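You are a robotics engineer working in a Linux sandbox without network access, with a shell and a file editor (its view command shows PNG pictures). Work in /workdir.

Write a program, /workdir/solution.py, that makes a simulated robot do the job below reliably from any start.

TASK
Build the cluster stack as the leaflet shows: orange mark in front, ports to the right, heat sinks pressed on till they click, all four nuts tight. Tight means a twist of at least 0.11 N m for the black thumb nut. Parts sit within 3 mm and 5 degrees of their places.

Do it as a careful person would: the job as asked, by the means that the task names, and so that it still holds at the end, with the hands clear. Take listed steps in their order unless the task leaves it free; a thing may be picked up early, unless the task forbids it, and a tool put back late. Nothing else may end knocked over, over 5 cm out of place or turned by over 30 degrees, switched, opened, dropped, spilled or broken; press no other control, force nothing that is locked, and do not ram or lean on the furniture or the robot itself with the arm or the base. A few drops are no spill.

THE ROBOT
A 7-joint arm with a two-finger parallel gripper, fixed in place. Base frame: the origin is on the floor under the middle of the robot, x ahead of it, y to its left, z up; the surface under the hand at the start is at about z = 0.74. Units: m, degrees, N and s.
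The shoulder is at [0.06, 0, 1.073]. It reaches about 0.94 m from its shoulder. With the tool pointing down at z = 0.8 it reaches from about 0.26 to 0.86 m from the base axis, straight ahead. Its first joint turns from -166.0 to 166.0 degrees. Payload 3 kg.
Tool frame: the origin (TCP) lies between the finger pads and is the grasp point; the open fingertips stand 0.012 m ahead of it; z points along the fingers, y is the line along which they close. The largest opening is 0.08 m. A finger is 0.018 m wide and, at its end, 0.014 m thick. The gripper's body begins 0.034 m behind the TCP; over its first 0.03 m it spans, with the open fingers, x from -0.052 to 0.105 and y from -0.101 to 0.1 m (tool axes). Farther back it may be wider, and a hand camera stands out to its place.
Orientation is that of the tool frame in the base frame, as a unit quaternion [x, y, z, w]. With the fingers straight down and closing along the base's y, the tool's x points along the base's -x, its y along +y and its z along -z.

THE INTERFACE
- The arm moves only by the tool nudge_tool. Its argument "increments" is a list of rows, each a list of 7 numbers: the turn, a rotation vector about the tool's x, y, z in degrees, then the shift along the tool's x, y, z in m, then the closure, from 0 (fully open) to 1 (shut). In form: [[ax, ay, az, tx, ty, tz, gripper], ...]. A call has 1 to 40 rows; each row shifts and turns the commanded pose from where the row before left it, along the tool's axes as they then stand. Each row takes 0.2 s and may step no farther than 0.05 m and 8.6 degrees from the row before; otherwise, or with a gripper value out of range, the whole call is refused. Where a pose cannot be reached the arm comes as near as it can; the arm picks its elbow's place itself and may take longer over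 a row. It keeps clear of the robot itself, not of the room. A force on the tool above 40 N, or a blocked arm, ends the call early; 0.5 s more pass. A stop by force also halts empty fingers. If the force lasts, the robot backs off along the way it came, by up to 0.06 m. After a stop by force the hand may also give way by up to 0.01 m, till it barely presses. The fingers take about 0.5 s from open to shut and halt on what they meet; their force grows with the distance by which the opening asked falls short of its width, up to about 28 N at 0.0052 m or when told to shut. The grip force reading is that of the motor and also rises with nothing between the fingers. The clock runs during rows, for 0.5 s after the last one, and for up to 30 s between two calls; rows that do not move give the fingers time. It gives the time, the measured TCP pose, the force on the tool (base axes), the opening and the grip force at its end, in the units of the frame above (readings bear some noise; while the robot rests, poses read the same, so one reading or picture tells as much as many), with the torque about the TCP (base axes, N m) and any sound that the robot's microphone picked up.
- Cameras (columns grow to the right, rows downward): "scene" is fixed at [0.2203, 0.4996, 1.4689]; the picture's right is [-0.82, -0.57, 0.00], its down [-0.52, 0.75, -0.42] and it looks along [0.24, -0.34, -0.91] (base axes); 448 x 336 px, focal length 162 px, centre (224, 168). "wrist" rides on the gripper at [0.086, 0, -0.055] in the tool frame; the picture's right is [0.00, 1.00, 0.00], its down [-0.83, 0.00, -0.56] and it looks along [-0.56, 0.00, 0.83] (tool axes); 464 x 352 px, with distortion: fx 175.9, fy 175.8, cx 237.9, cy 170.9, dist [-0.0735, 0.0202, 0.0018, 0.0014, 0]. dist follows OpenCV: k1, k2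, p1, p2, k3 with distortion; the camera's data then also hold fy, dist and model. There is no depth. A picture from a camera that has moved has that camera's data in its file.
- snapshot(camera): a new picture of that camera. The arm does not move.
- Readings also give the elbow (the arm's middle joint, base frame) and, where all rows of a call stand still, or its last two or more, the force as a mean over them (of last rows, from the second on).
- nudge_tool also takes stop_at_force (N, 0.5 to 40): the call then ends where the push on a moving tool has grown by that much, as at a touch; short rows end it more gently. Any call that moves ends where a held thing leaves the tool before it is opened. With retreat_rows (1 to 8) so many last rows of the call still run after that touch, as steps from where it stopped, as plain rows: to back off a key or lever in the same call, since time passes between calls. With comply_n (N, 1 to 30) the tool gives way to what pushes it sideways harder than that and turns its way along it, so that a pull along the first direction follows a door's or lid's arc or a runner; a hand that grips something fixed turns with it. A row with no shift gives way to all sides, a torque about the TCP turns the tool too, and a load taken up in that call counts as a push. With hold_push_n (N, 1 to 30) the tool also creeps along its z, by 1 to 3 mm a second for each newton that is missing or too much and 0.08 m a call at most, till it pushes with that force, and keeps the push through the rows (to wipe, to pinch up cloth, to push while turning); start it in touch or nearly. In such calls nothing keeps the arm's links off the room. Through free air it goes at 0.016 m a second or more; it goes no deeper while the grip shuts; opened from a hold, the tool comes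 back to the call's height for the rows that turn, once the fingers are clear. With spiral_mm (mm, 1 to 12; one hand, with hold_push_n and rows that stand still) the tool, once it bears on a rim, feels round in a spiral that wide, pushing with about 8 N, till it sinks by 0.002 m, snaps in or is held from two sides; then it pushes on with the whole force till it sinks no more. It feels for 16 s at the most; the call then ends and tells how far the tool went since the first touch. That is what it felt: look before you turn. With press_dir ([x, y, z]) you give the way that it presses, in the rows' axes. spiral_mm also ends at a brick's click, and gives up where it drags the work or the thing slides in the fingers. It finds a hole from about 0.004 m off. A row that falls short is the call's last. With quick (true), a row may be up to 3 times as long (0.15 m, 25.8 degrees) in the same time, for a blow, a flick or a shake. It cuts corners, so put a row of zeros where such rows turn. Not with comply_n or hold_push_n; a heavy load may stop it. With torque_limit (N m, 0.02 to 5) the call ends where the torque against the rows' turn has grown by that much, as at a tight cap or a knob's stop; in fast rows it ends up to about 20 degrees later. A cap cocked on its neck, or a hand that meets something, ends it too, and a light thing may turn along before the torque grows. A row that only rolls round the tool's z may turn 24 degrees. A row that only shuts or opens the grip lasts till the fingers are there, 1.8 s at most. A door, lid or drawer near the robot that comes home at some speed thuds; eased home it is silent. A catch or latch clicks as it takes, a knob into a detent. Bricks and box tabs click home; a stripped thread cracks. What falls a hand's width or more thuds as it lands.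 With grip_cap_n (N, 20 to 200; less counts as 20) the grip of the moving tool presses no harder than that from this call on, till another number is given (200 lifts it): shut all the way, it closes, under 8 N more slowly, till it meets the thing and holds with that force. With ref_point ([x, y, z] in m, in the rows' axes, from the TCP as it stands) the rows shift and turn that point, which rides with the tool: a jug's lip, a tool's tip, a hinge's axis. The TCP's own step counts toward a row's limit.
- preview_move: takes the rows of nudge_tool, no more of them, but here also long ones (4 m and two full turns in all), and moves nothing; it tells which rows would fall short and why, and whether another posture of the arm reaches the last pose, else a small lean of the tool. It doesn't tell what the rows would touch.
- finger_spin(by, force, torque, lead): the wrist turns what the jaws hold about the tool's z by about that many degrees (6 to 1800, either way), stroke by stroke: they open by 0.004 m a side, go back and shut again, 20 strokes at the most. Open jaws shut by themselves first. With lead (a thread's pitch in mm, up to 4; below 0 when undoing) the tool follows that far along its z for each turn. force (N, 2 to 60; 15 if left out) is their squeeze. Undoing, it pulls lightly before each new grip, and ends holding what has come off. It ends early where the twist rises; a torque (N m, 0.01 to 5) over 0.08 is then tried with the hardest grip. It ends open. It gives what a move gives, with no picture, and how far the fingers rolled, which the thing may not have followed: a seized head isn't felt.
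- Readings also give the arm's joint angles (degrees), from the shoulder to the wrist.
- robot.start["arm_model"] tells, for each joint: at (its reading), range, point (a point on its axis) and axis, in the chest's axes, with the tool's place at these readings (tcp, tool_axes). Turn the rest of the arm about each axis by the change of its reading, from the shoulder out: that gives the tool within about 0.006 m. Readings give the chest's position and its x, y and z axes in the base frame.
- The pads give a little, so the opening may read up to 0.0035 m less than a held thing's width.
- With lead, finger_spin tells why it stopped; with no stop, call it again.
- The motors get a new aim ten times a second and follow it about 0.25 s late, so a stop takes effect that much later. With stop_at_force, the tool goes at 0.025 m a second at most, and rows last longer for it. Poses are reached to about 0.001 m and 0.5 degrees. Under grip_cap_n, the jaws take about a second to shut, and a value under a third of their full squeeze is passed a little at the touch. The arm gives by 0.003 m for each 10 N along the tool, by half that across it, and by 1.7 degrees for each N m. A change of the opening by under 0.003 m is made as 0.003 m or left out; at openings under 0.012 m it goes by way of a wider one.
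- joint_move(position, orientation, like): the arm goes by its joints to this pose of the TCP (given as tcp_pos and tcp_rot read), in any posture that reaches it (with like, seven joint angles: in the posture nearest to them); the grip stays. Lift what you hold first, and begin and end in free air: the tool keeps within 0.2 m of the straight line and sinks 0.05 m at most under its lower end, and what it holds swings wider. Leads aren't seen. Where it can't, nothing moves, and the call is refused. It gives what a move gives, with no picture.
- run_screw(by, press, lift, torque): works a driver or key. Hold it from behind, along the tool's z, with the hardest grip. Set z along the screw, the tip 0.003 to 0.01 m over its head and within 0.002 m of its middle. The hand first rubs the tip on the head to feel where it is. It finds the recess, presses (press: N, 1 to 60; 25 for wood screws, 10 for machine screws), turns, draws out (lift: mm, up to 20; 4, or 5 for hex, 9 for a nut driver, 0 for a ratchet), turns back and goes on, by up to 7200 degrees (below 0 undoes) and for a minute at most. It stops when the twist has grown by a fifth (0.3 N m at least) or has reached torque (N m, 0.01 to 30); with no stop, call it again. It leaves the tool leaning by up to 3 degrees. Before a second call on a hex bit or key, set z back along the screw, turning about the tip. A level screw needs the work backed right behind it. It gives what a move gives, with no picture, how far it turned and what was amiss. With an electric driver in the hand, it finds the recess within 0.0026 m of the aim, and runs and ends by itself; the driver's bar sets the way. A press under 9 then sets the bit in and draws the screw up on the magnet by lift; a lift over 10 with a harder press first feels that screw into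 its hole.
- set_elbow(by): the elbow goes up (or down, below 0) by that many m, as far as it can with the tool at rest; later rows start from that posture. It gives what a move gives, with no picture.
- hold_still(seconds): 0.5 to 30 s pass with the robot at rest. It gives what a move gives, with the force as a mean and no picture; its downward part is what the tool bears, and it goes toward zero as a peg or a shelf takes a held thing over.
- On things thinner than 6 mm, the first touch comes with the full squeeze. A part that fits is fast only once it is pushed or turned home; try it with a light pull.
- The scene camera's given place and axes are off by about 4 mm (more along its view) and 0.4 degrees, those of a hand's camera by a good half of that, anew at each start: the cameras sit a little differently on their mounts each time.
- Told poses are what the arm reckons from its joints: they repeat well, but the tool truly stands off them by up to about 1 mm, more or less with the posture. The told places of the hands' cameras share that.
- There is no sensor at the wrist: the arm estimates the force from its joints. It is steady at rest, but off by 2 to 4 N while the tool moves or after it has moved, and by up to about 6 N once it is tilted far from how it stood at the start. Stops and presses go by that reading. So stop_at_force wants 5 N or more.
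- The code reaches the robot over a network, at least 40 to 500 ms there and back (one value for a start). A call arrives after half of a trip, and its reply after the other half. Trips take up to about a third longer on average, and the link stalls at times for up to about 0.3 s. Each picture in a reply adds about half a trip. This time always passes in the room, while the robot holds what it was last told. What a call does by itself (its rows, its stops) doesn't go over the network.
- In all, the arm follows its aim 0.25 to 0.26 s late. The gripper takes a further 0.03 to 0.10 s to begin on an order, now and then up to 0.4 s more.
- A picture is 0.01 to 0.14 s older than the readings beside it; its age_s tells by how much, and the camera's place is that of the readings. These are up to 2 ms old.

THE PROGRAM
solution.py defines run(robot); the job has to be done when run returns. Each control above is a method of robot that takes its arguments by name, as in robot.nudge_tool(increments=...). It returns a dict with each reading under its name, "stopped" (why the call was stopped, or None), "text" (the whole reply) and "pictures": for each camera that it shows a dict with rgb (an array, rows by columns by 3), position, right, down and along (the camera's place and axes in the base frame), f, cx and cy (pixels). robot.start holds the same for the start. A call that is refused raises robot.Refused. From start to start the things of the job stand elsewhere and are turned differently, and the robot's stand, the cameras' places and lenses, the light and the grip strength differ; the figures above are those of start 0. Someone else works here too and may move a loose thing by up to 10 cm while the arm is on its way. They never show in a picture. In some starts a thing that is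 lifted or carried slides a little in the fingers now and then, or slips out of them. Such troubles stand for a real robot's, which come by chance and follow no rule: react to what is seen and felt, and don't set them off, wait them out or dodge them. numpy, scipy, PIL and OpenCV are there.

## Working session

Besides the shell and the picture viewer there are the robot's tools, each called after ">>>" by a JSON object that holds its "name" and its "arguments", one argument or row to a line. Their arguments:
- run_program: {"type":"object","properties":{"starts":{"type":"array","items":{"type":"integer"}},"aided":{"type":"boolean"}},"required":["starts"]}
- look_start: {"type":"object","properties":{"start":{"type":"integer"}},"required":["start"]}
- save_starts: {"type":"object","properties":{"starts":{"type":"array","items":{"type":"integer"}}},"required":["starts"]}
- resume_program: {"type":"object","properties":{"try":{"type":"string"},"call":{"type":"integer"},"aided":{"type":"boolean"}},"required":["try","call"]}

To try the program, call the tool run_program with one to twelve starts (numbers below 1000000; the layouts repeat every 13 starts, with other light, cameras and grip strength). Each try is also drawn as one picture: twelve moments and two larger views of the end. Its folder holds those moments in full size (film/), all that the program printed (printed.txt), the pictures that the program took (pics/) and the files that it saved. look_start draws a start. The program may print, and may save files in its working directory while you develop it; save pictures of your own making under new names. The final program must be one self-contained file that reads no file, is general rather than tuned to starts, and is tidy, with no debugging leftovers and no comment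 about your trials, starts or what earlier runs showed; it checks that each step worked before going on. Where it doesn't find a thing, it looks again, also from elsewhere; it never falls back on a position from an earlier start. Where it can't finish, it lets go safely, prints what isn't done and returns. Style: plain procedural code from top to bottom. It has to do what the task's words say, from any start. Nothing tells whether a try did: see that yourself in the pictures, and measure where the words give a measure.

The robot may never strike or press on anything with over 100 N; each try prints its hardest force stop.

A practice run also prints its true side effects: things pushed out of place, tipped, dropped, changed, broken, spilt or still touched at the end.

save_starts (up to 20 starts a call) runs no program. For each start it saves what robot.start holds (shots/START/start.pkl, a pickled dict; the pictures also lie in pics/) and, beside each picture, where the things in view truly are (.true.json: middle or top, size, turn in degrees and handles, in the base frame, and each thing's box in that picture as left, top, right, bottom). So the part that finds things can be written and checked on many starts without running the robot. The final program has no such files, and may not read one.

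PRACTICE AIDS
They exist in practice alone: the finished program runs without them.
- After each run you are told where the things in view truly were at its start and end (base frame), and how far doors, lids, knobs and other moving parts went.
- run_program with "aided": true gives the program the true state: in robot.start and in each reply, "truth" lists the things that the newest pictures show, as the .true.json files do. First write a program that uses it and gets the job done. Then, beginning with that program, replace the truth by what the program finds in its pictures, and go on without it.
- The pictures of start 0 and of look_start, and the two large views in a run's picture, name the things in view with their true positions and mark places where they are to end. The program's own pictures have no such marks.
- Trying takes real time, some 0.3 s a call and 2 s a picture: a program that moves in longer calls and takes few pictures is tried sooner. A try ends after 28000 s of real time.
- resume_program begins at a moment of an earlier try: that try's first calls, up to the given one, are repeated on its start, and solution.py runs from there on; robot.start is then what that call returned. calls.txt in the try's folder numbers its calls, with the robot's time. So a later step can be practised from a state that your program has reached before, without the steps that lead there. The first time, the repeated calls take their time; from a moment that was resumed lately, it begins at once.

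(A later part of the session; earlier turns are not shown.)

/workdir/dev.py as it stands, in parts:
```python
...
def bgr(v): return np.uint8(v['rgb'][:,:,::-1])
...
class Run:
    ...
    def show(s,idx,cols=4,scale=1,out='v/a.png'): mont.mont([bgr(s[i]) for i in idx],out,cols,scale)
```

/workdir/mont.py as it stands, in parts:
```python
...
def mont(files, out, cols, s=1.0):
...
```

```bash
cd /workdir && tail -qn1 runs/025_*/log.txt; cat > lg.sh <<'E'
#!/bin/sh
# lg.sh run start from to  (call numbers), compact
awk -v a=${3:-0} -v b=${4:-99999} '$1>=a && $1<=b' runs/$1_start$2/log.txt | sed 's/the force on the tool changed by as much as was aske/force/; s/nudge_tool stopped in//; s/  */ /g' | cut -c1-${W:-170}
E
chmod +x lg.sh; ./lg.sh 025 27 | grep -v 'plan_grasp.*ASIDE' | head -40
```

```text
 986 2211  end real 3173 cpu 51 mem 178
 202  320  end real 381 cpu 86 mem 188
1503 2046  end real 1995 cpu 82 mem 178
1040 1339  end real 1300 cpu 89 mem 239
1122 2290  end real 3007 cpu 69 mem 181
 866 2048  end real 2846 cpu 60 mem 181
 940 1300  end real 1171 cpu 114 mem 222
1072 2723  end real 3942 cpu 55 mem 180
1004 2063  end real 2871 cpu 59 mem 179
 974 2092  end real 3079 cpu 59 mem 176
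1086 1380  end real 1232 cpu 133 mem 242
 702 1060  end real 945 cpu 131 mem 237
 23 36 calibrate -> True base [425.5 535.5 740. ] y130.6 t0.0 s0.59 lens [ 1.9 -0.8 2.2] [ 0.2 0.1 -0.2]
 23 36 survey v12 330
 53 65 fit_stack -> v18 n4 [-0.2 0.1 0.1] y0.1 t0.0 0.95
 53 65 survey -> lea(529,687|0.7) gre(605,423|1.8) blu(238,760|1.9) cov(524,576|1.8) res(525,579|0.8) sin(617,360|1.8) sin(555,395|1.6) nut(398,305|1.8) nut(358,350|1.8) 
 53 65 install v27 green [ 0. 0. 22.] real 128
 59 91 locate -> green [605.2 423.2 755.6] y72.7 t0.8 s1.66
 59 91 plan_grasp -> grasp w21 p0 tilt1 gap6.2 reach80 direct
 69 109 track_grip -> v33 moved 0.35 sup 0.94 [ -0.7 -37.5 18.6] pitch 0.0
 70 109 ! row 5: the held thing left the tool; the commanded pose is F [0.4, 0.8, 1.8] w 0.0 at [615.4 459. 880.8] q7 51.6 Tz -0.02 0.04
 70 110 MISHAP it slipped out of the fingers v34
 70 110 recover v34 
 78 120 recover -> lea(529,687|0.7) res(525,579|0.8) gre(558,564|0.8) blu(238,760|1.9) cov(520,581|1.2) sin(617,361|1.9) sin(560,396|1.7) nut(398,305|1.8) nut(358,350|1.8
 78 120 install v37 green [ 0. 0. 22.] real 176
 84 133 fit_stack -> v39 n3 [ 0.2 0.2 -0.4] y-0.0 t0.0 0.92
 84 133 MISHAP it does not show clearly v40
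 84 133 recover v40 
 85 138 recover -> lea(529,687|0.7) res(525,579|0.8) blu(238,760|1.9) cov(520,581|1.2) gre(552,547|1.0) sin(617,361|1.9) sin(560,396|1.7) nut(398,305|1.8) nut(358,350|1.8
 85 138 install v40 green [ 0. 0. 22.] real 193
 91 145 fit_stack -> v42 n3 [ 0. -0.1 -0.2] y-0.0 t0.0 0.96
 91 145 MISHAP it is not where it was v43
 91 145 recover v43 
 92 150 recover -> lea(529,687|0.7) res(525,579|0.8) blu(238,760|1.9) cov(520,581|1.2) gre(552,520|0.9) sin(617,361|1.9) sin(560,396|1.7) nut(398,305|1.8) nut(358,350|1.8
 92 150 install v43 green [ 0. 0. 22.] real 207
 98 158 fit_stack -> v45 n3 [ 0.1 -0.1 0.1] y-0.1 t0.0 0.95
 98 158 MISHAP it does not show clearly v46
 98 158 recover v46 
 99 164 recover -> lea(529,687|0.7) res(525,579|0.8) blu(238,760|1.9) cov(520,581|1.2) sin(560,396|1.8) sin(617,361|1.9) nut(590,551|1.4) nut(398,305|1.8) nut(358,350|1.8
 99 164 install v46 green [ 0. 0. 22.] real 221
 99 164 survey v46 330
 129 190 fit_stack -> v52 n4 [-0.2 0.1 0.5] y0.2 t0.0 0.94
 129 190 survey -> lea(529,687|0.7) res(525,579|0.8) gre(554,551|0.9) blu(238,761|1.9) cov(524,576|1.6) sin(617,361|1.8) sin(560,396|1.7) nut(398,305|1.8) nut(358,350|1.7
 135 213 fit_stack -> v63 n3 [ 0.1 -0.1 -0.5] y-0.2 t0.0 0.95
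 135 213 MISHAP it does not show clearly v64
 135 213 recover v64 
 136 218 recover -> lea(529,687|0.7) res(525,579|0.8) blu(238,761|1.9) cov(524,576|1.6) gre(564,558|0.9) sin(617,361|1.8) sin(560,396|1.7) nut(398,305|1.8) nut(358,350|1.
 136 218 install v64 green [ 0. 0. 22.] real 277
 142 224 fit_stack -> v66 n3 [0. 0.2 0. ] y0.1 t0.0 0.96
 142 224 MISHAP it is not where it was v67
 142 224 recover v67 
 143 229 recover -> lea(529,687|0.7) res(525,579|0.8) blu(238,761|1.9) cov(524,576|1.6) gre(552,519|0.9) sin(617,361|1.8) sin(560,396|1.7) nut(398,305|1.8) nut(358,350|1.
```

```bash
cd /workdir && for s in 26 27 28 29 30 31 32 33 35 36 37 38; do echo "== $s"; ./lg.sh 025 $s | grep -B1 'left the tool\|40 N\|lies badly\|stay still\|clear way' | grep -v '^--'; done | cut -c1-150
```

```text
== 26
 117 195 track_grip -> v52 moved 0.15 sup 0.92 [-0.7 0.2 20.8] pitch -0.1
 117 195 MISHAP it lies badly in the hand v53
== 27
 69 109 track_grip -> v33 moved 0.35 sup 0.94 [ -0.7 -37.5 18.6] pitch 0.0
 70 109 ! row 5: the held thing left the tool; the commanded pose is F [0.4, 0.8, 1.8] w 0.0 at [615.4 459. 880.8] q7 51.6 Tz -0.02 0.04
== 28
 9 11 MISHAP there is no clear way v5
 142 226 track_grip -> v58 moved 0.11 sup 0.93 [ 0.1 -0.3 20.2] pitch 0.3
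 142 226 MISHAP it lies badly in the hand v59
 781 1091 fit_stack -> v284 n1 [ 0.5 -1.8 0. ] y1.0 t0.0 0.81
 781 1091 MISHAP it does not stay still v285
1322 1780 fit_stack -> v487 n1 [-0.6 -1.7 0. ] y1.8 t0.0 0.92
1322 1780 MISHAP it does not stay still v488
== 29
 81 124 plan_grasp -> grasp w21 p0 tilt0 gap15.0 reach75 direct
 90 135 ! row 4: the held thing left the tool; the commanded pose is F [-0.2, -1.0, -1.5] w 0.0 at [ 683.7 -358.9 778. ] q7 -22.1 Tz -0.01 -0.03
 166 250 track_grip -> v72 moved 0.15 sup 0.88 [ 0.3 -0.1 20.2] pitch 0.1
 166 250 MISHAP it lies badly in the hand v73
 729 1005 track_grip -> v302 moved 0.76 sup 0.99 [ 0.1 -0.1 13.8] pitch -0.3
 732 1008 ! row 11: the held thing left the tool; the commanded pose is F [0.3, -1.3, -0.3] w 0.0 at [724.1 24.3 876.4] q7 -44.1 Tz -0.19 0.07
== 30
 131 216 track_grip -> v60 moved 0.20 sup 0.93 [-0.4 -0. 20.6] pitch -0.5
 131 216 MISHAP it lies badly in the hand v61
 160 264 track_grip -> v71 moved 0.12 sup 0.92 [-0.4 -0.1 20.8] pitch -0.4
 160 264 MISHAP it lies badly in the hand v72
 189 312 track_grip -> v82 moved 0.05 sup 0.93 [ 0.2 -0.1 20.2] pitch -0.2
 189 312 MISHAP it lies badly in the hand v83
 220 360 track_grip -> v94 moved 0.13 sup 0.92 [-0.2 -0.1 20.8] pitch -0.6
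 220 360 MISHAP it lies badly in the hand v95
 247 406 track_grip -> v104 moved 0.07 sup 0.92 [ 0.8 -0.2 20.4] pitch -0.3
 247 406 MISHAP it lies badly in the hand v105
== 31
== 32
 122 193 track_grip -> v56 moved 0.21 sup 0.97 [ 0. -0.3 20.3] pitch -0.1
 122 193 MISHAP it lies badly in the hand v57
 182 287 track_grip -> v78 moved 0.04 sup 0.97 [ 0.2 -0.3 20.6] pitch -0.1
 182 287 MISHAP it lies badly in the hand v79
== 33
== 35
 138 207 track_grip -> v63 moved 0.10 sup 0.98 [-0.6 -0.4 21.5] pitch -0.4
 148 219 ! row 3: the force on the tool passed its limit at 40 N (the snap F [0.2, -1.1, 2.0] w 0.0259 at [438.6 520.2 785.1] q7 -13.8 Tz -0.05 0.1
== 36
 763 1453 track_grip -> v312 moved 0.84 sup 0.92 [-0.3 0.1 14.6] pitch -0.7
 764 1453 ! row 15: the held thing left the tool; the commanded pose is thud F [1.0, -0.4, -0.4] w 0.0 at [426.8 411.1 859.5] q7 -78.3 Tz -0.25 -0.16
== 37
== 38
 134 248 track_grip -> v58 moved 0.36 sup 0.98 [-0.2 0.3 21.6] pitch -0.3
 135 248 ! row 4: the held thing left the tool; the commanded pose is F [-0.8, 0.3, -0.3] w 0.0 at [538. 367.8 859.9] q7 -64.7 Tz 0.0 0.07
 164 295 track_grip -> v70 moved 0.40 sup 0.82 [-0. 0.3 21.3] pitch -0.8
 165 295 ! row 16: the held thing left the tool; the commanded pose is F [0.6, -0.5, 0.7] w 0.0 at [457. 489.3 860. ] q7 -51.5 Tz 0.05 0.01
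 191 339 track_grip -> v81 moved 0.41 sup 1.00 [ 0.1 0.3 21.3] pitch -0.4
 196 347 ! row 4: the held thing left the tool; the commanded pose is F [0.7, 0.4, 2.7] w 0.0 at [461.4 483.4 860.6] q7 -39.0 Tz -0.07 0.06
```

```bash
cd /workdir && cat > t1.py <<'E'
from dev import *
r=Run(25,27); r.show([32,33,34,35,36,37,38,39],4,1)
for t in r.V[39]['truth']:
    if 'board' in t['name'] or 'cover' in t['name']: print(t)
E
python3 t1.py
```

```text
{'name': 'green node board', 'centre': [0.552, 0.532, 0.755], 'size': [0.094, 0.058, 0.017], 'yaw': -100.0, 'tilt': 167, 'foot_top_z': [0.735, 0.774]}
{'name': 'blue node board', 'centre': [0.239, 0.761, 0.749], 'size': [0.094, 0.058, 0.017], 'yaw': 45.0, 'tilt': 0, 'foot_top_z': [0.74, 0.757]}
{'name': 'vented cover', 'centre': [0.524, 0.576, 0.758], 'size': [0.092, 0.058, 0.004], 'yaw': -41.0, 'tilt': 0, 'foot_top_z': [0.756, 0.76]}
{'name': 'board rest', 'centre': [0.524, 0.575, 0.748], 'size': [0.36, 0.036, 0.016], 'yaw': -41.0, 'tilt': 0, 'foot_top_z': [0.74, 0.756]}
```

View /workdir/v/a.png

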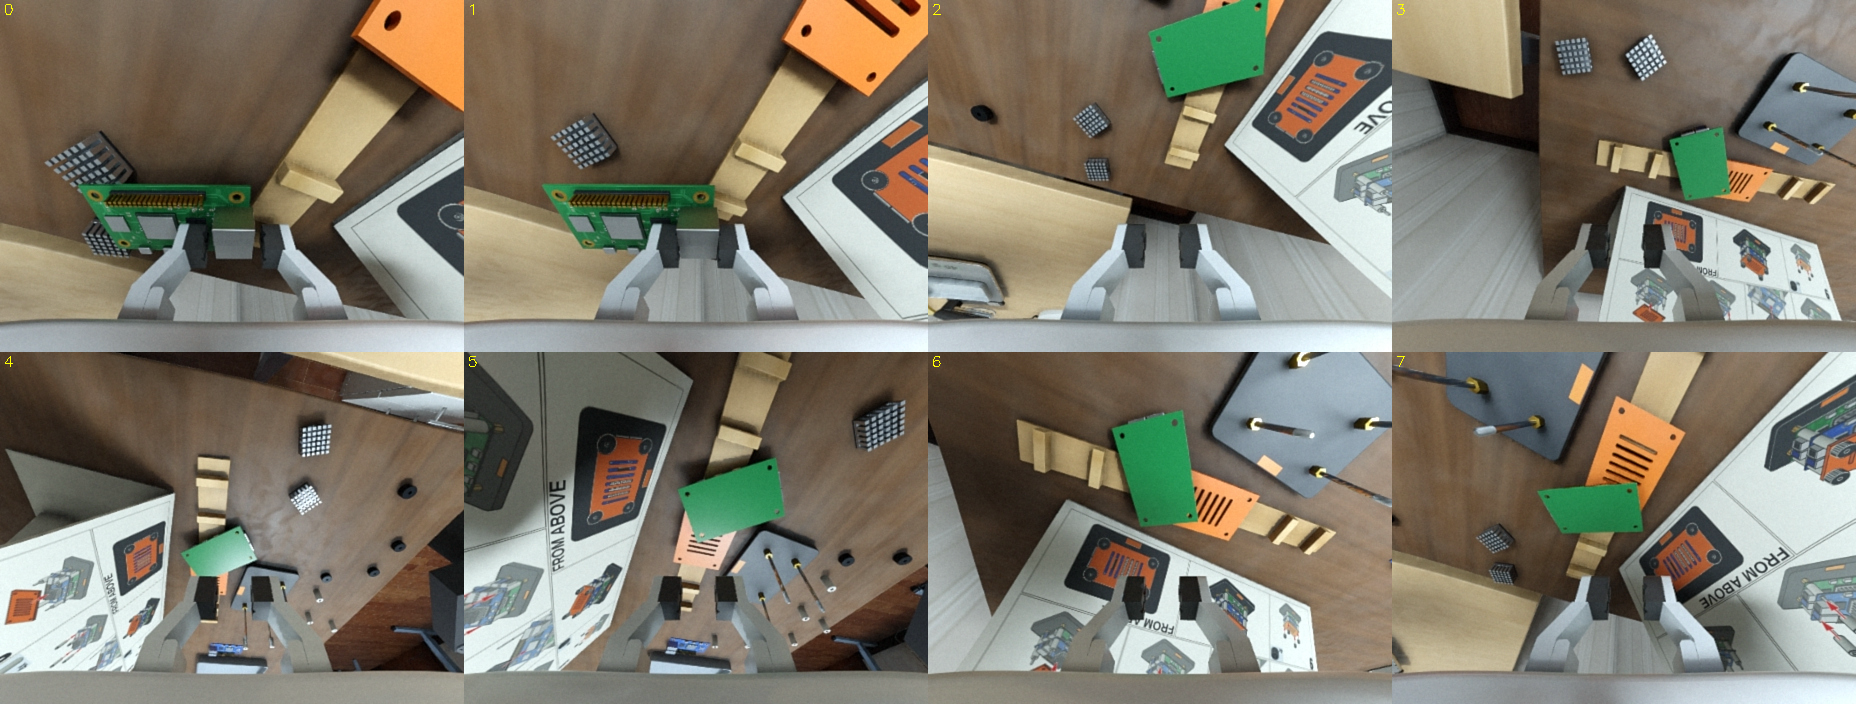

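```bash
cd /workdir && for s in 26 27 28 29 30 31 32 33 35 36 37 38; do echo "== $s"; ./lg.sh 025 $s | awk '/install/{k=$5} /track_grip/{if($7>1.1 || $9<0.7) print k,$0}'; done | cut -c1-150; ./lg.sh 025 38 100 230 | grep -v fit_stack;  ./lg.sh 025 35 130 160
```

```text
== 26
sink  147 247 track_grip -> v63 moved 0.04 sup 0.68 [ 0.4 0.2 21.4] pitch -0.2
sink  154 257 track_grip -> v66 moved 1.40 sup 0.95 [ 0.5 0.2 22.7] pitch 0.1
spacer  331 502 track_grip -> v139 moved 1.45 sup 0.96 [ 0.2 0.3 26.9] pitch -0.3
spacer  534 805 track_grip -> v223 moved 1.60 sup 0.91 [ 0.6 0.2 27.2] pitch -0.5
spacer  662 1007 track_grip -> v276 moved 1.39 sup 0.72 [-0.2 0.3 27. ] pitch -0.5
== 27
== 28
spacer 1070 1472 track_grip -> v389 moved 1.29 sup 0.97 [ 0.4 -0.3 24.6] pitch -0.2
== 29
green  70 105 track_grip -> v33 moved 6.21 sup 0.94 [ 1.6 38.1 16.6] pitch -7.6
sink  170 258 track_grip -> v73 moved 1.13 sup 0.79 [-0.2 -0. 20.1] pitch -1.6
spacer  287 420 track_grip -> v118 moved 2.57 sup 0.81 [-2.5 -0.1 26.5] pitch 3.3
spacer  292 424 track_grip -> v120 moved 2.82 sup 0.98 [ 0.2 -0. 26.4] pitch -2.8
spacer  389 547 track_grip -> v162 moved 1.26 sup 0.95 [-0. -0.1 26.1] pitch -0.4
sink  481 668 track_grip -> v202 moved 0.19 sup 0.67 [ 3.6 -0.1 19.9] pitch -15.6
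spacer  644 879 track_grip -> v267 moved 0.53 sup 0.65 [ 4.8 0. 24. ] pitch -16.1
spacer  650 890 track_grip -> v270 moved 2.08 sup 0.80 [ 4.8 -0. 26.1] pitch -16.1
cover  680 930 track_grip -> v282 moved 10.68 sup 0.89 [4.8 1.5 9.8] pitch 26.5
== 30
blue  486 762 track_grip -> v199 moved 1.55 sup 0.73 [-34. -0.3 13.3] pitch -15.0
blue  488 766 track_grip -> v200 moved 1.80 sup 0.82 [-33.9 0.3 13.6] pitch -15.7
cover  814 1206 track_grip -> v334 moved 4.40 sup 0.90 [-1.2 0.7 9.5] pitch 25.9
== 31
blue  321 531 track_grip -> v136 moved 3.92 sup 0.97 [ 2.6 37.6 21.5] pitch -8.7
cover  567 914 track_grip -> v237 moved 3.09 sup 0.99 [ 0.9 -0.1 8.9] pitch -9.0
== 32
sink  153 242 track_grip -> v67 moved 0.56 sup 0.69 [ 3.6 -0.4 20. ] pitch -15.6
spacer  366 542 track_grip -> v153 moved 4.73 sup 0.92 [-2.7 -0.3 26.9] pitch -2.4
spacer  379 552 track_grip -> v159 moved 2.09 sup 0.84 [-0.7 -0.2 25.5] pitch -2.4
== 33
blue  383 647 track_grip -> v139 moved 0.83 sup 0.69 [ 6.2 -37.5 20.2] pitch -30.7
blue  385 653 track_grip -> v140 moved 0.65 sup 0.67 [ 5.8 -37.7 20.4] pitch -30.5
== 35
== 36
green  66 112 track_grip -> v31 moved 0.00 sup 0.30 [-25.7 0. 37.1] pitch -32.0
green  68 115 track_grip -> v32 moved 2.08 sup 0.77 [-25.9 -0.7 36.4] pitch -31.2
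sink  150 236 track_grip -> v65 moved 1.31 sup 0.98 [-0.1 0.2 22.1] pitch -0.6
blue  363 544 track_grip -> v151 moved 1.13 sup 0.96 [ -0.2 -37.3 19.8] pitch -0.6
sink  405 606 track_grip -> v168 moved 0.85 sup 0.62 [ 2.8 0.2 19.9] pitch -15.7
== 37
== 38
green  70 128 track_grip -> v33 moved 0.00 sup 0.46 [37.2 0. -3.3] pitch -32.0
green  72 136 track_grip -> v34 moved 0.00 sup 0.47 [37.2 0. -3.3] pitch -32.0
green  91 169 track_grip -> v41 moved 1.14 sup 0.99 [-0.7 37.6 17.3] pitch 0.3
 102 186 track_grip -> v46 moved 0.06 sup 0.98 [-0.7 37.7 17.3] pitch 0.3
 113 211 measure_seated -> [-0.6 -0.5 -0.1] y0.5 t0.1 0.97
 113 211 plan_grasp -> grasp w58 p0 tilt7 gap6.6 reach60 ASIDE
 113 211 plan_grasp -> grasp w27 p0 tilt0 gap15.0 reach191 ASIDE
 113 211 plan_grasp -> grasp w18 p0 tilt0 gap15.0 reach252 ASIDE
 113 211 plan_grasp -> grasp w18 p0 tilt0 gap8.9 reach132 ASIDE
 113 211 plan_grasp -> grasp w12 p0 tilt0 gap9.5 reach298 ASIDE
 113 211 plan_grasp -> grasp w12 p0 tilt0 gap11.3 reach294 ASIDE
 113 211 plan_grasp -> grasp w12 p0 tilt0 gap5.9 reach206 ASIDE
 113 211 plan_grasp -> grasp w12 p0 tilt0 gap8.2 reach246 ASIDE
 113 211 install v50 sink [-8. -2. 24.] real 264
 120 230 locate -> sink [538.4 368.1 740.5] y17.4 t0.0 s1.73
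 120 230 plan_grasp -> grasp w27 p0 tilt0 gap15.0 reach191 direct
 134 248 track_grip -> v58 moved 0.36 sup 0.98 [-0.2 0.3 21.6] pitch -0.3
 135 248 ! row 4: the held thing left the tool; the commanded pose is F [-0.8, 0.3, -0.3] w 0.0 at [538. 367.8 859.9] q7 -64.7 Tz 0.0 0.07
 135 250 MISHAP it slipped out of the fingers v59
 135 250 recover v59 
 143 262 recover -> lea(510,704|0.7) tra(148,805|0.7) res(512,610|0.8) blu(339,751|1.8) cov(506,612|2.0) sin(537,367|1.7) sin(673,446|1.7) nut(627,364|1.8) nut(560,436|1.
 143 262 install v62 sink [-8. -2. 24.] real 303
 149 272 locate -> sink [536.6 367.1 740.5] y17.4 t0.0 s1.73
 149 272 plan_grasp -> grasp w27 p0 tilt0 gap15.0 reach193 direct
 157 284 track_grip -> v67 moved 0.37 sup 0.98 [ 0.1 0.3 21.1] pitch -0.4
 164 295 track_grip -> v70 moved 0.40 sup 0.82 [-0. 0.3 21.3] pitch -0.8
 165 295 ! row 16: the held thing left the tool; the commanded pose is F [0.6, -0.5, 0.7] w 0.0 at [457. 489.3 860. ] q7 -51.5 Tz 0.05 0.01
 165 299 MISHAP it slipped out of the fingers v71
 165 299 recover v71 
 173 311 recover -> lea(510,704|0.7) tra(148,805|0.7) res(512,610|0.8) blu(339,751|1.8) cov(506,614|2.0) sin(673,446|1.7) nut(560,436|1.9) nut(487,332|1.8) nut(618,368|1.
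 173 311 install v74 sink [-8. -2. 24.] real 345
 179 322 locate -> sink [672.6 445.8 740.4] y24.7 t0.0 s1.76
 179 322 plan_grasp -> grasp w27 p0 tilt0 gap14.3 reach39 direct
 191 339 track_grip -> v81 moved 0.41 sup 1.00 [ 0.1 0.3 21.3] pitch -0.4
 196 347 ! row 4: the held thing left the tool; the commanded pose is F [0.7, 0.4, 2.7] w 0.0 at [461.4 483.4 860.6] q7 -39.0 Tz -0.07 0.06
 196 348 MISHAP it slipped out of the fingers v84
 196 348 recover v84 
 204 361 recover -> lea(510,704|0.7) tra(148,805|0.7) res(512,610|0.8) blu(339,751|1.8) cov(506,613|2.0) nut(561,436|1.9) nut(486,332|1.6) nut(619,368|1.3) nut(642,264|1.
 204 361 install v87 sink [-8. -2. 24.] real 386
 204 361 survey v87 330
 138 207 fit_stack -> v63 n1 [-0.2 0.1 -0. ] y-0.0 t0.0 0.82
 138 207 track_grip -> v63 moved 0.10 sup 0.98 [-0.6 -0.4 21.5] pitch -0.4
 148 219 ! row 3: the force on the tool passed its limit at 40 N (the snap F [0.2, -1.1, 2.0] w 0.0259 at [438.6 520.2 785.1] q7 -13.8 Tz -0.05 0.1
 149 222 press -> True
 157 234 fit_stack -> v66 n3 [-0.2 -0.1 0.1] y-0.0 t0.0 0.91
 157 234 measure_seated -> [ 0.6 0.1 -0.1] y-0.2 t0.0 0.84
 157 234 plan_grasp -> grasp w58 p0 tilt0 gap4.9 reach21 ASIDE
 157 234 plan_grasp -> grasp w12 p0 tilt0 gap9.8 reach85 ASIDE
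 157 234 plan_grasp -> grasp w12 p0 tilt0 gap10.6 reach201 ASIDE
 157 234 plan_grasp -> grasp w12 p0 tilt0 gap12.8 reach149 ASIDE
 157 234 install v67 spacer [39. 22. 23.6] real 297
```

```bash
cd /workdir && cat > t1.py <<'E'
from dev import *
ims=[]
for s,idx in((38,(58,59,70,71,81,83,84,85)),(29,(302,303,304,305)),(36,(312,313,314,315))):
    r=Run(25,s); ims+=[bgr(r[i]) for i in idx]
mont.mont(ims,'v/a.png',4,1)
E
python3 t1.py
```

```text
(no output)
```

View /workdir/v/a.png

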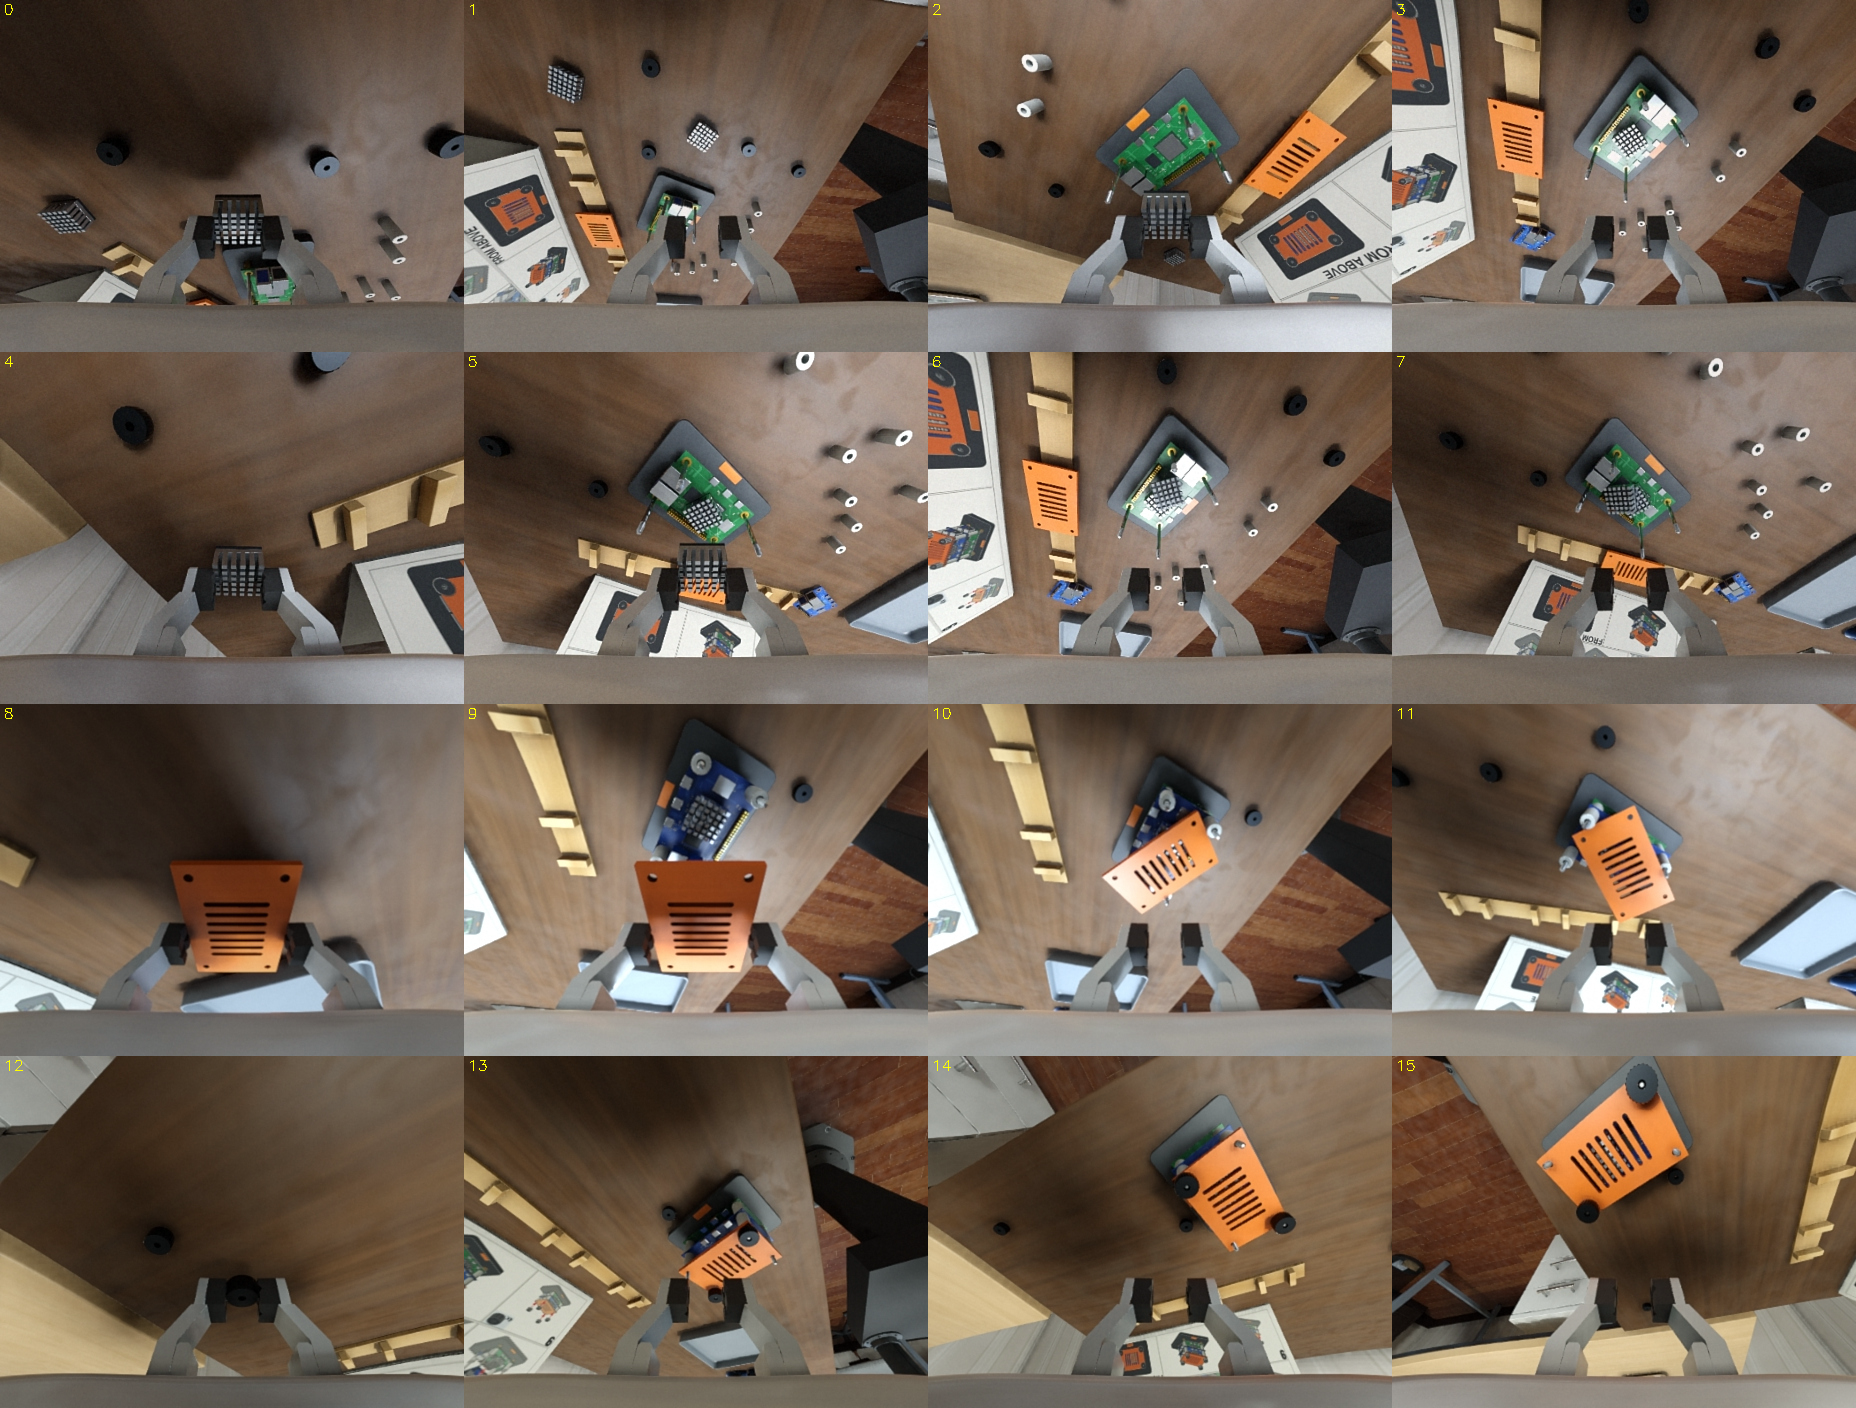

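```bash
cd /workdir && ./lg.sh 025 28 0 60 | head -8; ./lg.sh 025 28 | grep -v 'track_grip\|ASIDE\|fit_stack' | awk '$1>1330' | head -20; ./lg.sh 025 28 540 800 | grep -v 'track_grip' | head -40
```

```text
 9 11 MISHAP there is no clear way v5
 9 11 recover v5 
 10 18 recover -> lea(459,803|0.7)
 32 57 calibrate -> True base [370.1 493. 740. ] y-133.1 t0.0 s0.44 lens [-1.9 -1.5 7.1] [ 0.1 0.1 -0.3]
 32 57 survey v16 330
1338 1806 locate -> spacer [215.5 618.5 738.7] y0.0 t0.0 s1.39
1338 1806 plan_grasp -> grasp w12 p0 tilt0 gap15.0 reach158 direct
1378 1862 measure_seated -> [0.4 0.3 0.1] y0.0 t0.0 0.93
1378 1862 install v506 cover [ 0. 0. 69.2] real 1863
1387 1874 locate -> cover [506.4 663.3 755.6] y136.2 t0.2 s1.75
1397 1888 put_aside v513 
1411 1911 locate -> cover [276. 676.6 739.5] y97.5 t0.4 s1.63
1411 1911 plan_grasp -> None
1411 1911 MISHAP the hand can't get at it v517
1411 1911 recover v517 
1412 1915 recover -> lea(459,800|0.7) res(504,666|0.7) cov(276,677|1.6) nut(180,771|1.3) nut(631,366|1.4)
1412 1915 install v517 cover [ 0. 0. 69.2] real 1902
1421 1926 locate -> cover [276.1 676.6 739.7] y97.5 t0.2 s1.68
1421 1926 plan_grasp -> None
1421 1926 MISHAP the hand can't get at it v520
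1421 1926 recover v520 
1422 1929 recover -> lea(459,800|0.7) res(504,666|0.7) cov(276,677|1.7) nut(180,771|1.3) nut(631,366|1.4)
1422 1929 install v520 cover [ 0. 0. 69.2] real 1912
1431 1940 locate -> cover [276.1 676.8 739.6] y97.5 t0.1 s1.61
1431 1940 plan_grasp -> None
 545 786 locate -> spacer [145.6 669.7 739.2] y0.0 t0.0 s1.55
 545 786 plan_grasp -> grasp w12 p0 tilt0 gap15.0 reach121 direct
 564 812 fit_stack -> v202 n3 [ 0.2 -0. -0.1] y0.0 t0.0 0.80
 573 821 fit_stack -> v206 n1 [ 0.7 -1.5 0. ] y1.4 t0.0 0.91
 582 834 fit_stack -> v209 n3 [-0.2 0.1 -0.1] y-0.0 t0.0 0.77
 589 842 fit_stack -> v212 n1 [-0.4 -2.2 0. ] y1.0 t0.0 0.83
 598 855 fit_stack -> v215 n3 [ 0.2 0. -0. ] y0.3 t0.0 0.75
 609 864 fit_stack -> v220 n1 [-0.8 -2.3 0. ] y1.1 t0.0 0.72
 618 878 fit_stack -> v223 n3 [-0.2 -0. -0.1] y-0.2 t0.0 0.77
 627 887 fit_stack -> v227 n1 [ 0.2 -1.9 0. ] y1.5 t0.0 0.67
 636 900 fit_stack -> v230 n3 [-0.1 -0.1 -0.1] y0.1 t0.0 0.76
 641 906 fit_stack -> v232 n1 [ 0. -2. 0.] y1.1 t0.0 0.72
 650 920 fit_stack -> v235 n3 [ 0.2 0.1 -0. ] y-0.1 t0.0 0.79
 659 928 fit_stack -> v239 n1 [-0.5 -2.2 0. ] y1.0 t0.0 0.62
 668 942 fit_stack -> v242 n3 [ 0. 0.2 -0. ] y0.0 t0.0 0.77
 677 950 fit_stack -> v246 n1 [-0.8 -2.6 0. ] y1.2 t0.0 0.72
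 686 964 fit_stack -> v249 n3 [-0.1 -0.1 0. ] y-0.1 t0.0 0.80
 693 971 fit_stack -> v252 n1 [-0.7 -2.7 0. ] y1.1 t0.0 0.67
 702 985 fit_stack -> v255 n3 [-0. 0.1 -0.1] y0.1 t0.0 0.77
 709 992 fit_stack -> v258 n1 [-0.3 -2.4 0. ] y1.2 t0.0 0.88
 718 1005 fit_stack -> v261 n3 [ 0.1 -0.1 -0. ] y-0.1 t0.0 0.79
 723 1011 fit_stack -> v263 n1 [-0.5 -2.3 0. ] y1.6 t0.0 0.67
 732 1025 fit_stack -> v266 n3 [ 0. 0.1 -0. ] y0.0 t0.0 0.80
 737 1031 fit_stack -> v268 n1 [-0.6 -2.3 0. ] y1.4 t0.0 0.58
 746 1045 fit_stack -> v271 n3 [-0.1 -0. -0. ] y-0.1 t0.0 0.79
 751 1050 fit_stack -> v273 n1 [ 0.6 -1.7 0. ] y1.2 t0.0 0.75
 760 1064 fit_stack -> v276 n3 [-0.1 -0. -0. ] y0.2 t0.0 0.78
 767 1071 fit_stack -> v279 n1 [ 0.7 -1.9 0. ] y1.0 t0.0 0.77
 776 1085 fit_stack -> v282 n3 [ 0.2 -0.2 0. ] y-0.2 t0.0 0.83
 781 1091 fit_stack -> v284 n1 [ 0.5 -1.8 0. ] y1.0 t0.0 0.81
 781 1091 MISHAP it does not stay still v285
 781 1091 recover v285 
 783 1094 put_aside v285 
 788 1104 recover -> lea(459,800|0.7) cov(505,664|1.8) res(504,666|0.7) nut(631,366|1.4) nut(413,427|1.3) nut(418,356|1.3) spa(218,725|1.9) spa(602,500|1.7) spa(374,698|1
 788 1104 install v286 spacer [39. 22. 47.2] real 1134
 797 1117 locate -> spacer [508.8 339. 739.6] y0.0 t0.0 s1.60
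 797 1117 plan_grasp -> grasp w12 p0 tilt0 gap15.0 reach232 direct
```

```bash
cd /workdir && W=260 ./lg.sh 025 37 | grep -v 'track_grip\|ASIDE\|fit_stack' | awk '$1<520' | head -50
```

```text
 23 38 calibrate -> True base [403. 555.9 740. ] y-46.5 t0.0 s0.59 lens [2.4 2. 2. ] [ 0.1 0.4 -0.3]
 23 38 survey v12 330
 53 71 survey -> lea(797,782|0.7) gre(636,404|1.8) blu(275,593|1.8) sin(614,424|1.8) nut(562,320|1.9) nut(540,514|1.7) nut(554,466|1.6) nut(405,384|1.6) spa(368,414|1.9) spa(484,473|1.9) spa(373,473|1.9) spa(504,559|1.9) spa(435,427|1.9)
 53 71 install v27 green [ 0. 0. 22.] real 82
 59 91 locate -> green [635.5 403.7 752.2] y-145.5 t15.6 s1.93
 59 91 plan_grasp -> grasp w21 p0 tilt16 gap8.9 reach146 direct
 96 150 measure_seated -> [0.5 0.1 0.1] y0.1 t0.5 0.97
 96 150 install v45 sink [-8. -2. 24.] real 169
 102 162 locate -> sink [613.6 423.7 740.4] y14.5 t0.0 s1.84
 102 162 plan_grasp -> grasp w27 p0 tilt0 gap15.0 reach99 direct
 139 208 ! nudge_tool None snap F [-5.0, -12.8, 24.7] w 0.0257 at [398.4 559.4 784.3] q7 -70.8 Tz 0.17 0.23
 140 210 press -> True
 148 222 measure_seated -> [-1.5 1.1 -0.9] y0.1 t0.0 0.87
 148 222 install v62 spacer [39. 22. 23.6] real 250
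 154 233 locate -> spacer [372.6 473.1 740.1] y0.0 t0.0 s1.73
 154 233 plan_grasp -> grasp w12 p0 tilt0 gap9.5 reach227 direct
 186 283 measure_seated -> [ 0.4 0.2 -1.1] y-0.0 t0.0 0.92
 186 283 install v78 spacer [-39. 22. 23.6] real 304
 192 291 locate -> spacer [367.6 413.7 740.1] y0.0 t0.0 s1.80
 192 291 plan_grasp -> grasp w12 p0 tilt0 gap13.8 reach278 direct
 228 343 measure_seated -> [-0.2 0.3 -0.9] y-0.0 t0.0 0.97
 228 343 install v96 spacer [-39. -22. 23.6] real 362
 234 352 locate -> spacer [435.1 426.6 740.4] y0.0 t0.0 s1.71
 234 352 plan_grasp -> grasp w12 p0 tilt0 gap15.0 reach226 direct
 268 404 measure_seated -> [ 0. 0.6 -0.9] y-0.0 t0.0 0.98
 268 404 install v113 spacer [ 39. -22. 23.6] real 424
 274 411 locate -> spacer [484.2 472.7 740.1] y0.0 t0.0 s1.68
 274 411 plan_grasp -> grasp w12 p0 tilt0 gap5.9 reach161 direct
 314 466 measure_seated -> [-0.2 0.5 -0.7] y-0.0 t0.0 0.96
 314 466 install v133 blue [ 0. 0. 45.6] real 486
 320 474 locate -> blue [275. 592.9 740.3] y-135.1 t0.1 s1.66
 320 474 plan_grasp -> grasp w21 p0 tilt0 gap15.0 reach197 direct
 355 529 measure_seated -> [-0. 0.5 -0.5] y0.2 t0.2 0.97
 355 529 install v150 sink [-8. -2. 47.6] real 548
 355 529 survey v150 330
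 385 557 survey -> lea(797,782|0.7) nut(562,321|1.8) nut(540,514|1.7) nut(554,466|1.6) nut(405,384|1.6) spa(504,559|1.9)
 385 557 survey v165 520
 427 603 survey -> lea(797,782|0.7) nut(563,320|1.8) nut(540,514|1.7) nut(553,467|1.6) nut(405,384|1.6) spa(504,559|1.8)
 427 603 MISHAP none is to be seen v186
 427 603 recover v186 
 428 611 recover -> lea(797,782|0.7) nut(563,320|1.8) nut(540,514|1.7) nut(553,467|1.6) nut(405,384|1.6) spa(504,559|1.8)
 428 611 install v186 sink [-8. -2. 47.6] real 617
 428 611 survey v186 330
 458 640 survey -> lea(797,782|0.7) nut(562,321|1.8) nut(540,514|1.7) nut(554,466|1.6) nut(405,384|1.6) spa(504,559|1.9)
 458 640 survey v201 520
 500 687 survey -> lea(797,782|0.7) nut(562,320|1.8) nut(540,514|1.7) nut(405,384|1.6) nut(554,466|1.6) spa(505,559|1.9)
 500 687 MISHAP none is to be seen v222
 500 687 recover v222 
 501 695 recover -> lea(797,782|0.7) nut(562,320|1.8) nut(540,514|1.7) nut(405,384|1.6) nut(554,466|1.6) spa(505,559|1.9)
 501 695 install v222 sink [-8. -2. 47.6] real 689
```

```bash
cd /workdir && ./lg.sh 025 37 96 150 | grep -v ASIDE; cat > t1.py <<'E'
from dev import *
r=Run(25,37)
for i in (41,44,56,58,59,61,77,149,300):
    print(i,r.V[i]['tag'],[(t['name'][:5],t['centre'],t['yaw'],t['tilt']) for t in r.V[i]['truth'] if t['name'][:5] in('green','clust') and 'leaf' not in t['name'] or ('sink' in t['name'] and t['centre'][2]>.76)])
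r.show([3,4,57,58,59,60,61,77],4,1)
E
python3 t1.py
```

```text
 96 150 fit_stack -> v44 n3 [-0.1 0.2 0.1] y0.1 t0.0 0.83
 96 150 measure_seated -> [0.5 0.1 0.1] y0.1 t0.5 0.97
 96 150 install v45 sink [-8. -2. 24.] real 169
 102 162 locate -> sink [613.6 423.7 740.4] y14.5 t0.0 s1.84
 102 162 plan_grasp -> grasp w27 p0 tilt0 gap15.0 reach99 direct
 112 174 track_grip -> v51 moved 0.38 sup 0.98 [ 0. 0.3 21.3] pitch -0.1
 118 183 fit_stack -> v54 n3 [-0.2 0. 0.2] y0.1 t0.0 0.86
 118 183 track_grip -> v54 moved 0.14 sup 0.91 [ 0.1 0.3 21.2] pitch -0.3
 127 193 fit_stack -> v58 n1 [1.4 0. 0.1] y-0.7 t0.0 0.83
 127 193 track_grip -> v58 moved 0.07 sup 0.96 [ 0.1 0.3 21.2] pitch -0.3
 139 208 ! nudge_tool None snap F [-5.0, -12.8, 24.7] w 0.0257 at [398.4 559.4 784.3] q7 -70.8 Tz 0.17 0.23
 140 210 press -> True
 148 222 fit_stack -> v61 n3 [-1.4 -0.4 -0.1] y-0.1 t0.0 0.88
 148 222 measure_seated -> [-1.5 1.1 -0.9] y0.1 t0.0 0.87
 148 222 install v62 spacer [39. 22. 23.6] real 250
41 install/lower_onto [('clust', [0.404, 0.556, 0.781], -47.0, 0), ('green', [0.405, 0.555, 0.835], -46.0, 0)]
44 install/measure_seated [('clust', [0.404, 0.556, 0.781], -46.0, 0), ('green', [0.405, 0.555, 0.771], -46.0, 0)]
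56 install/lower_onto [('clust', [0.404, 0.556, 0.781], -46.0, 0), ('green', [0.405, 0.555, 0.771], -46.0, 0), ('clip-', [0.397, 0.56, 0.784], -46.0, 1)]
58 install/lower_onto [('clust', [0.404, 0.556, 0.781], -46.0, 0), ('green', [0.405, 0.555, 0.771], -46.0, 0), ('clip-', [0.396, 0.561, 0.783], -46.0, 1)]
59 install/measure_seated [('clust', [0.402, 0.556, 0.781], -46.0, 0), ('green', [0.406, 0.554, 0.77], -46.0, 0), ('clip-', [0.399, 0.559, 0.771], -46.0, 0)]
61 install/measure_seated [('clust', [0.402, 0.556, 0.781], -46.0, 0), ('green', [0.406, 0.554, 0.77], -46.0, 0), ('clip-', [0.399, 0.559, 0.771], -46.0, 0)]
77 install/measure_seated [('clust', [0.402, 0.556, 0.781], -46.0, 0), ('green', [0.406, 0.554, 0.77], -46.0, 0), ('clip-', [0.399, 0.559, 0.771], -46.0, 0)]
149 install/measure_seated [('clust', [0.402, 0.556, 0.781], -46.0, 0), ('green', [0.406, 0.554, 0.77], -46.0, 0), ('clip-', [0.399, 0.559, 0.771], -46.0, 0)]
300 install/survey [('clust', [0.402, 0.556, 0.781], -46.0, 0), ('green', [0.406, 0.554, 0.77], -46.0, 0), ('clip-', [0.399, 0.559, 0.771], -46.0, 0)]
```

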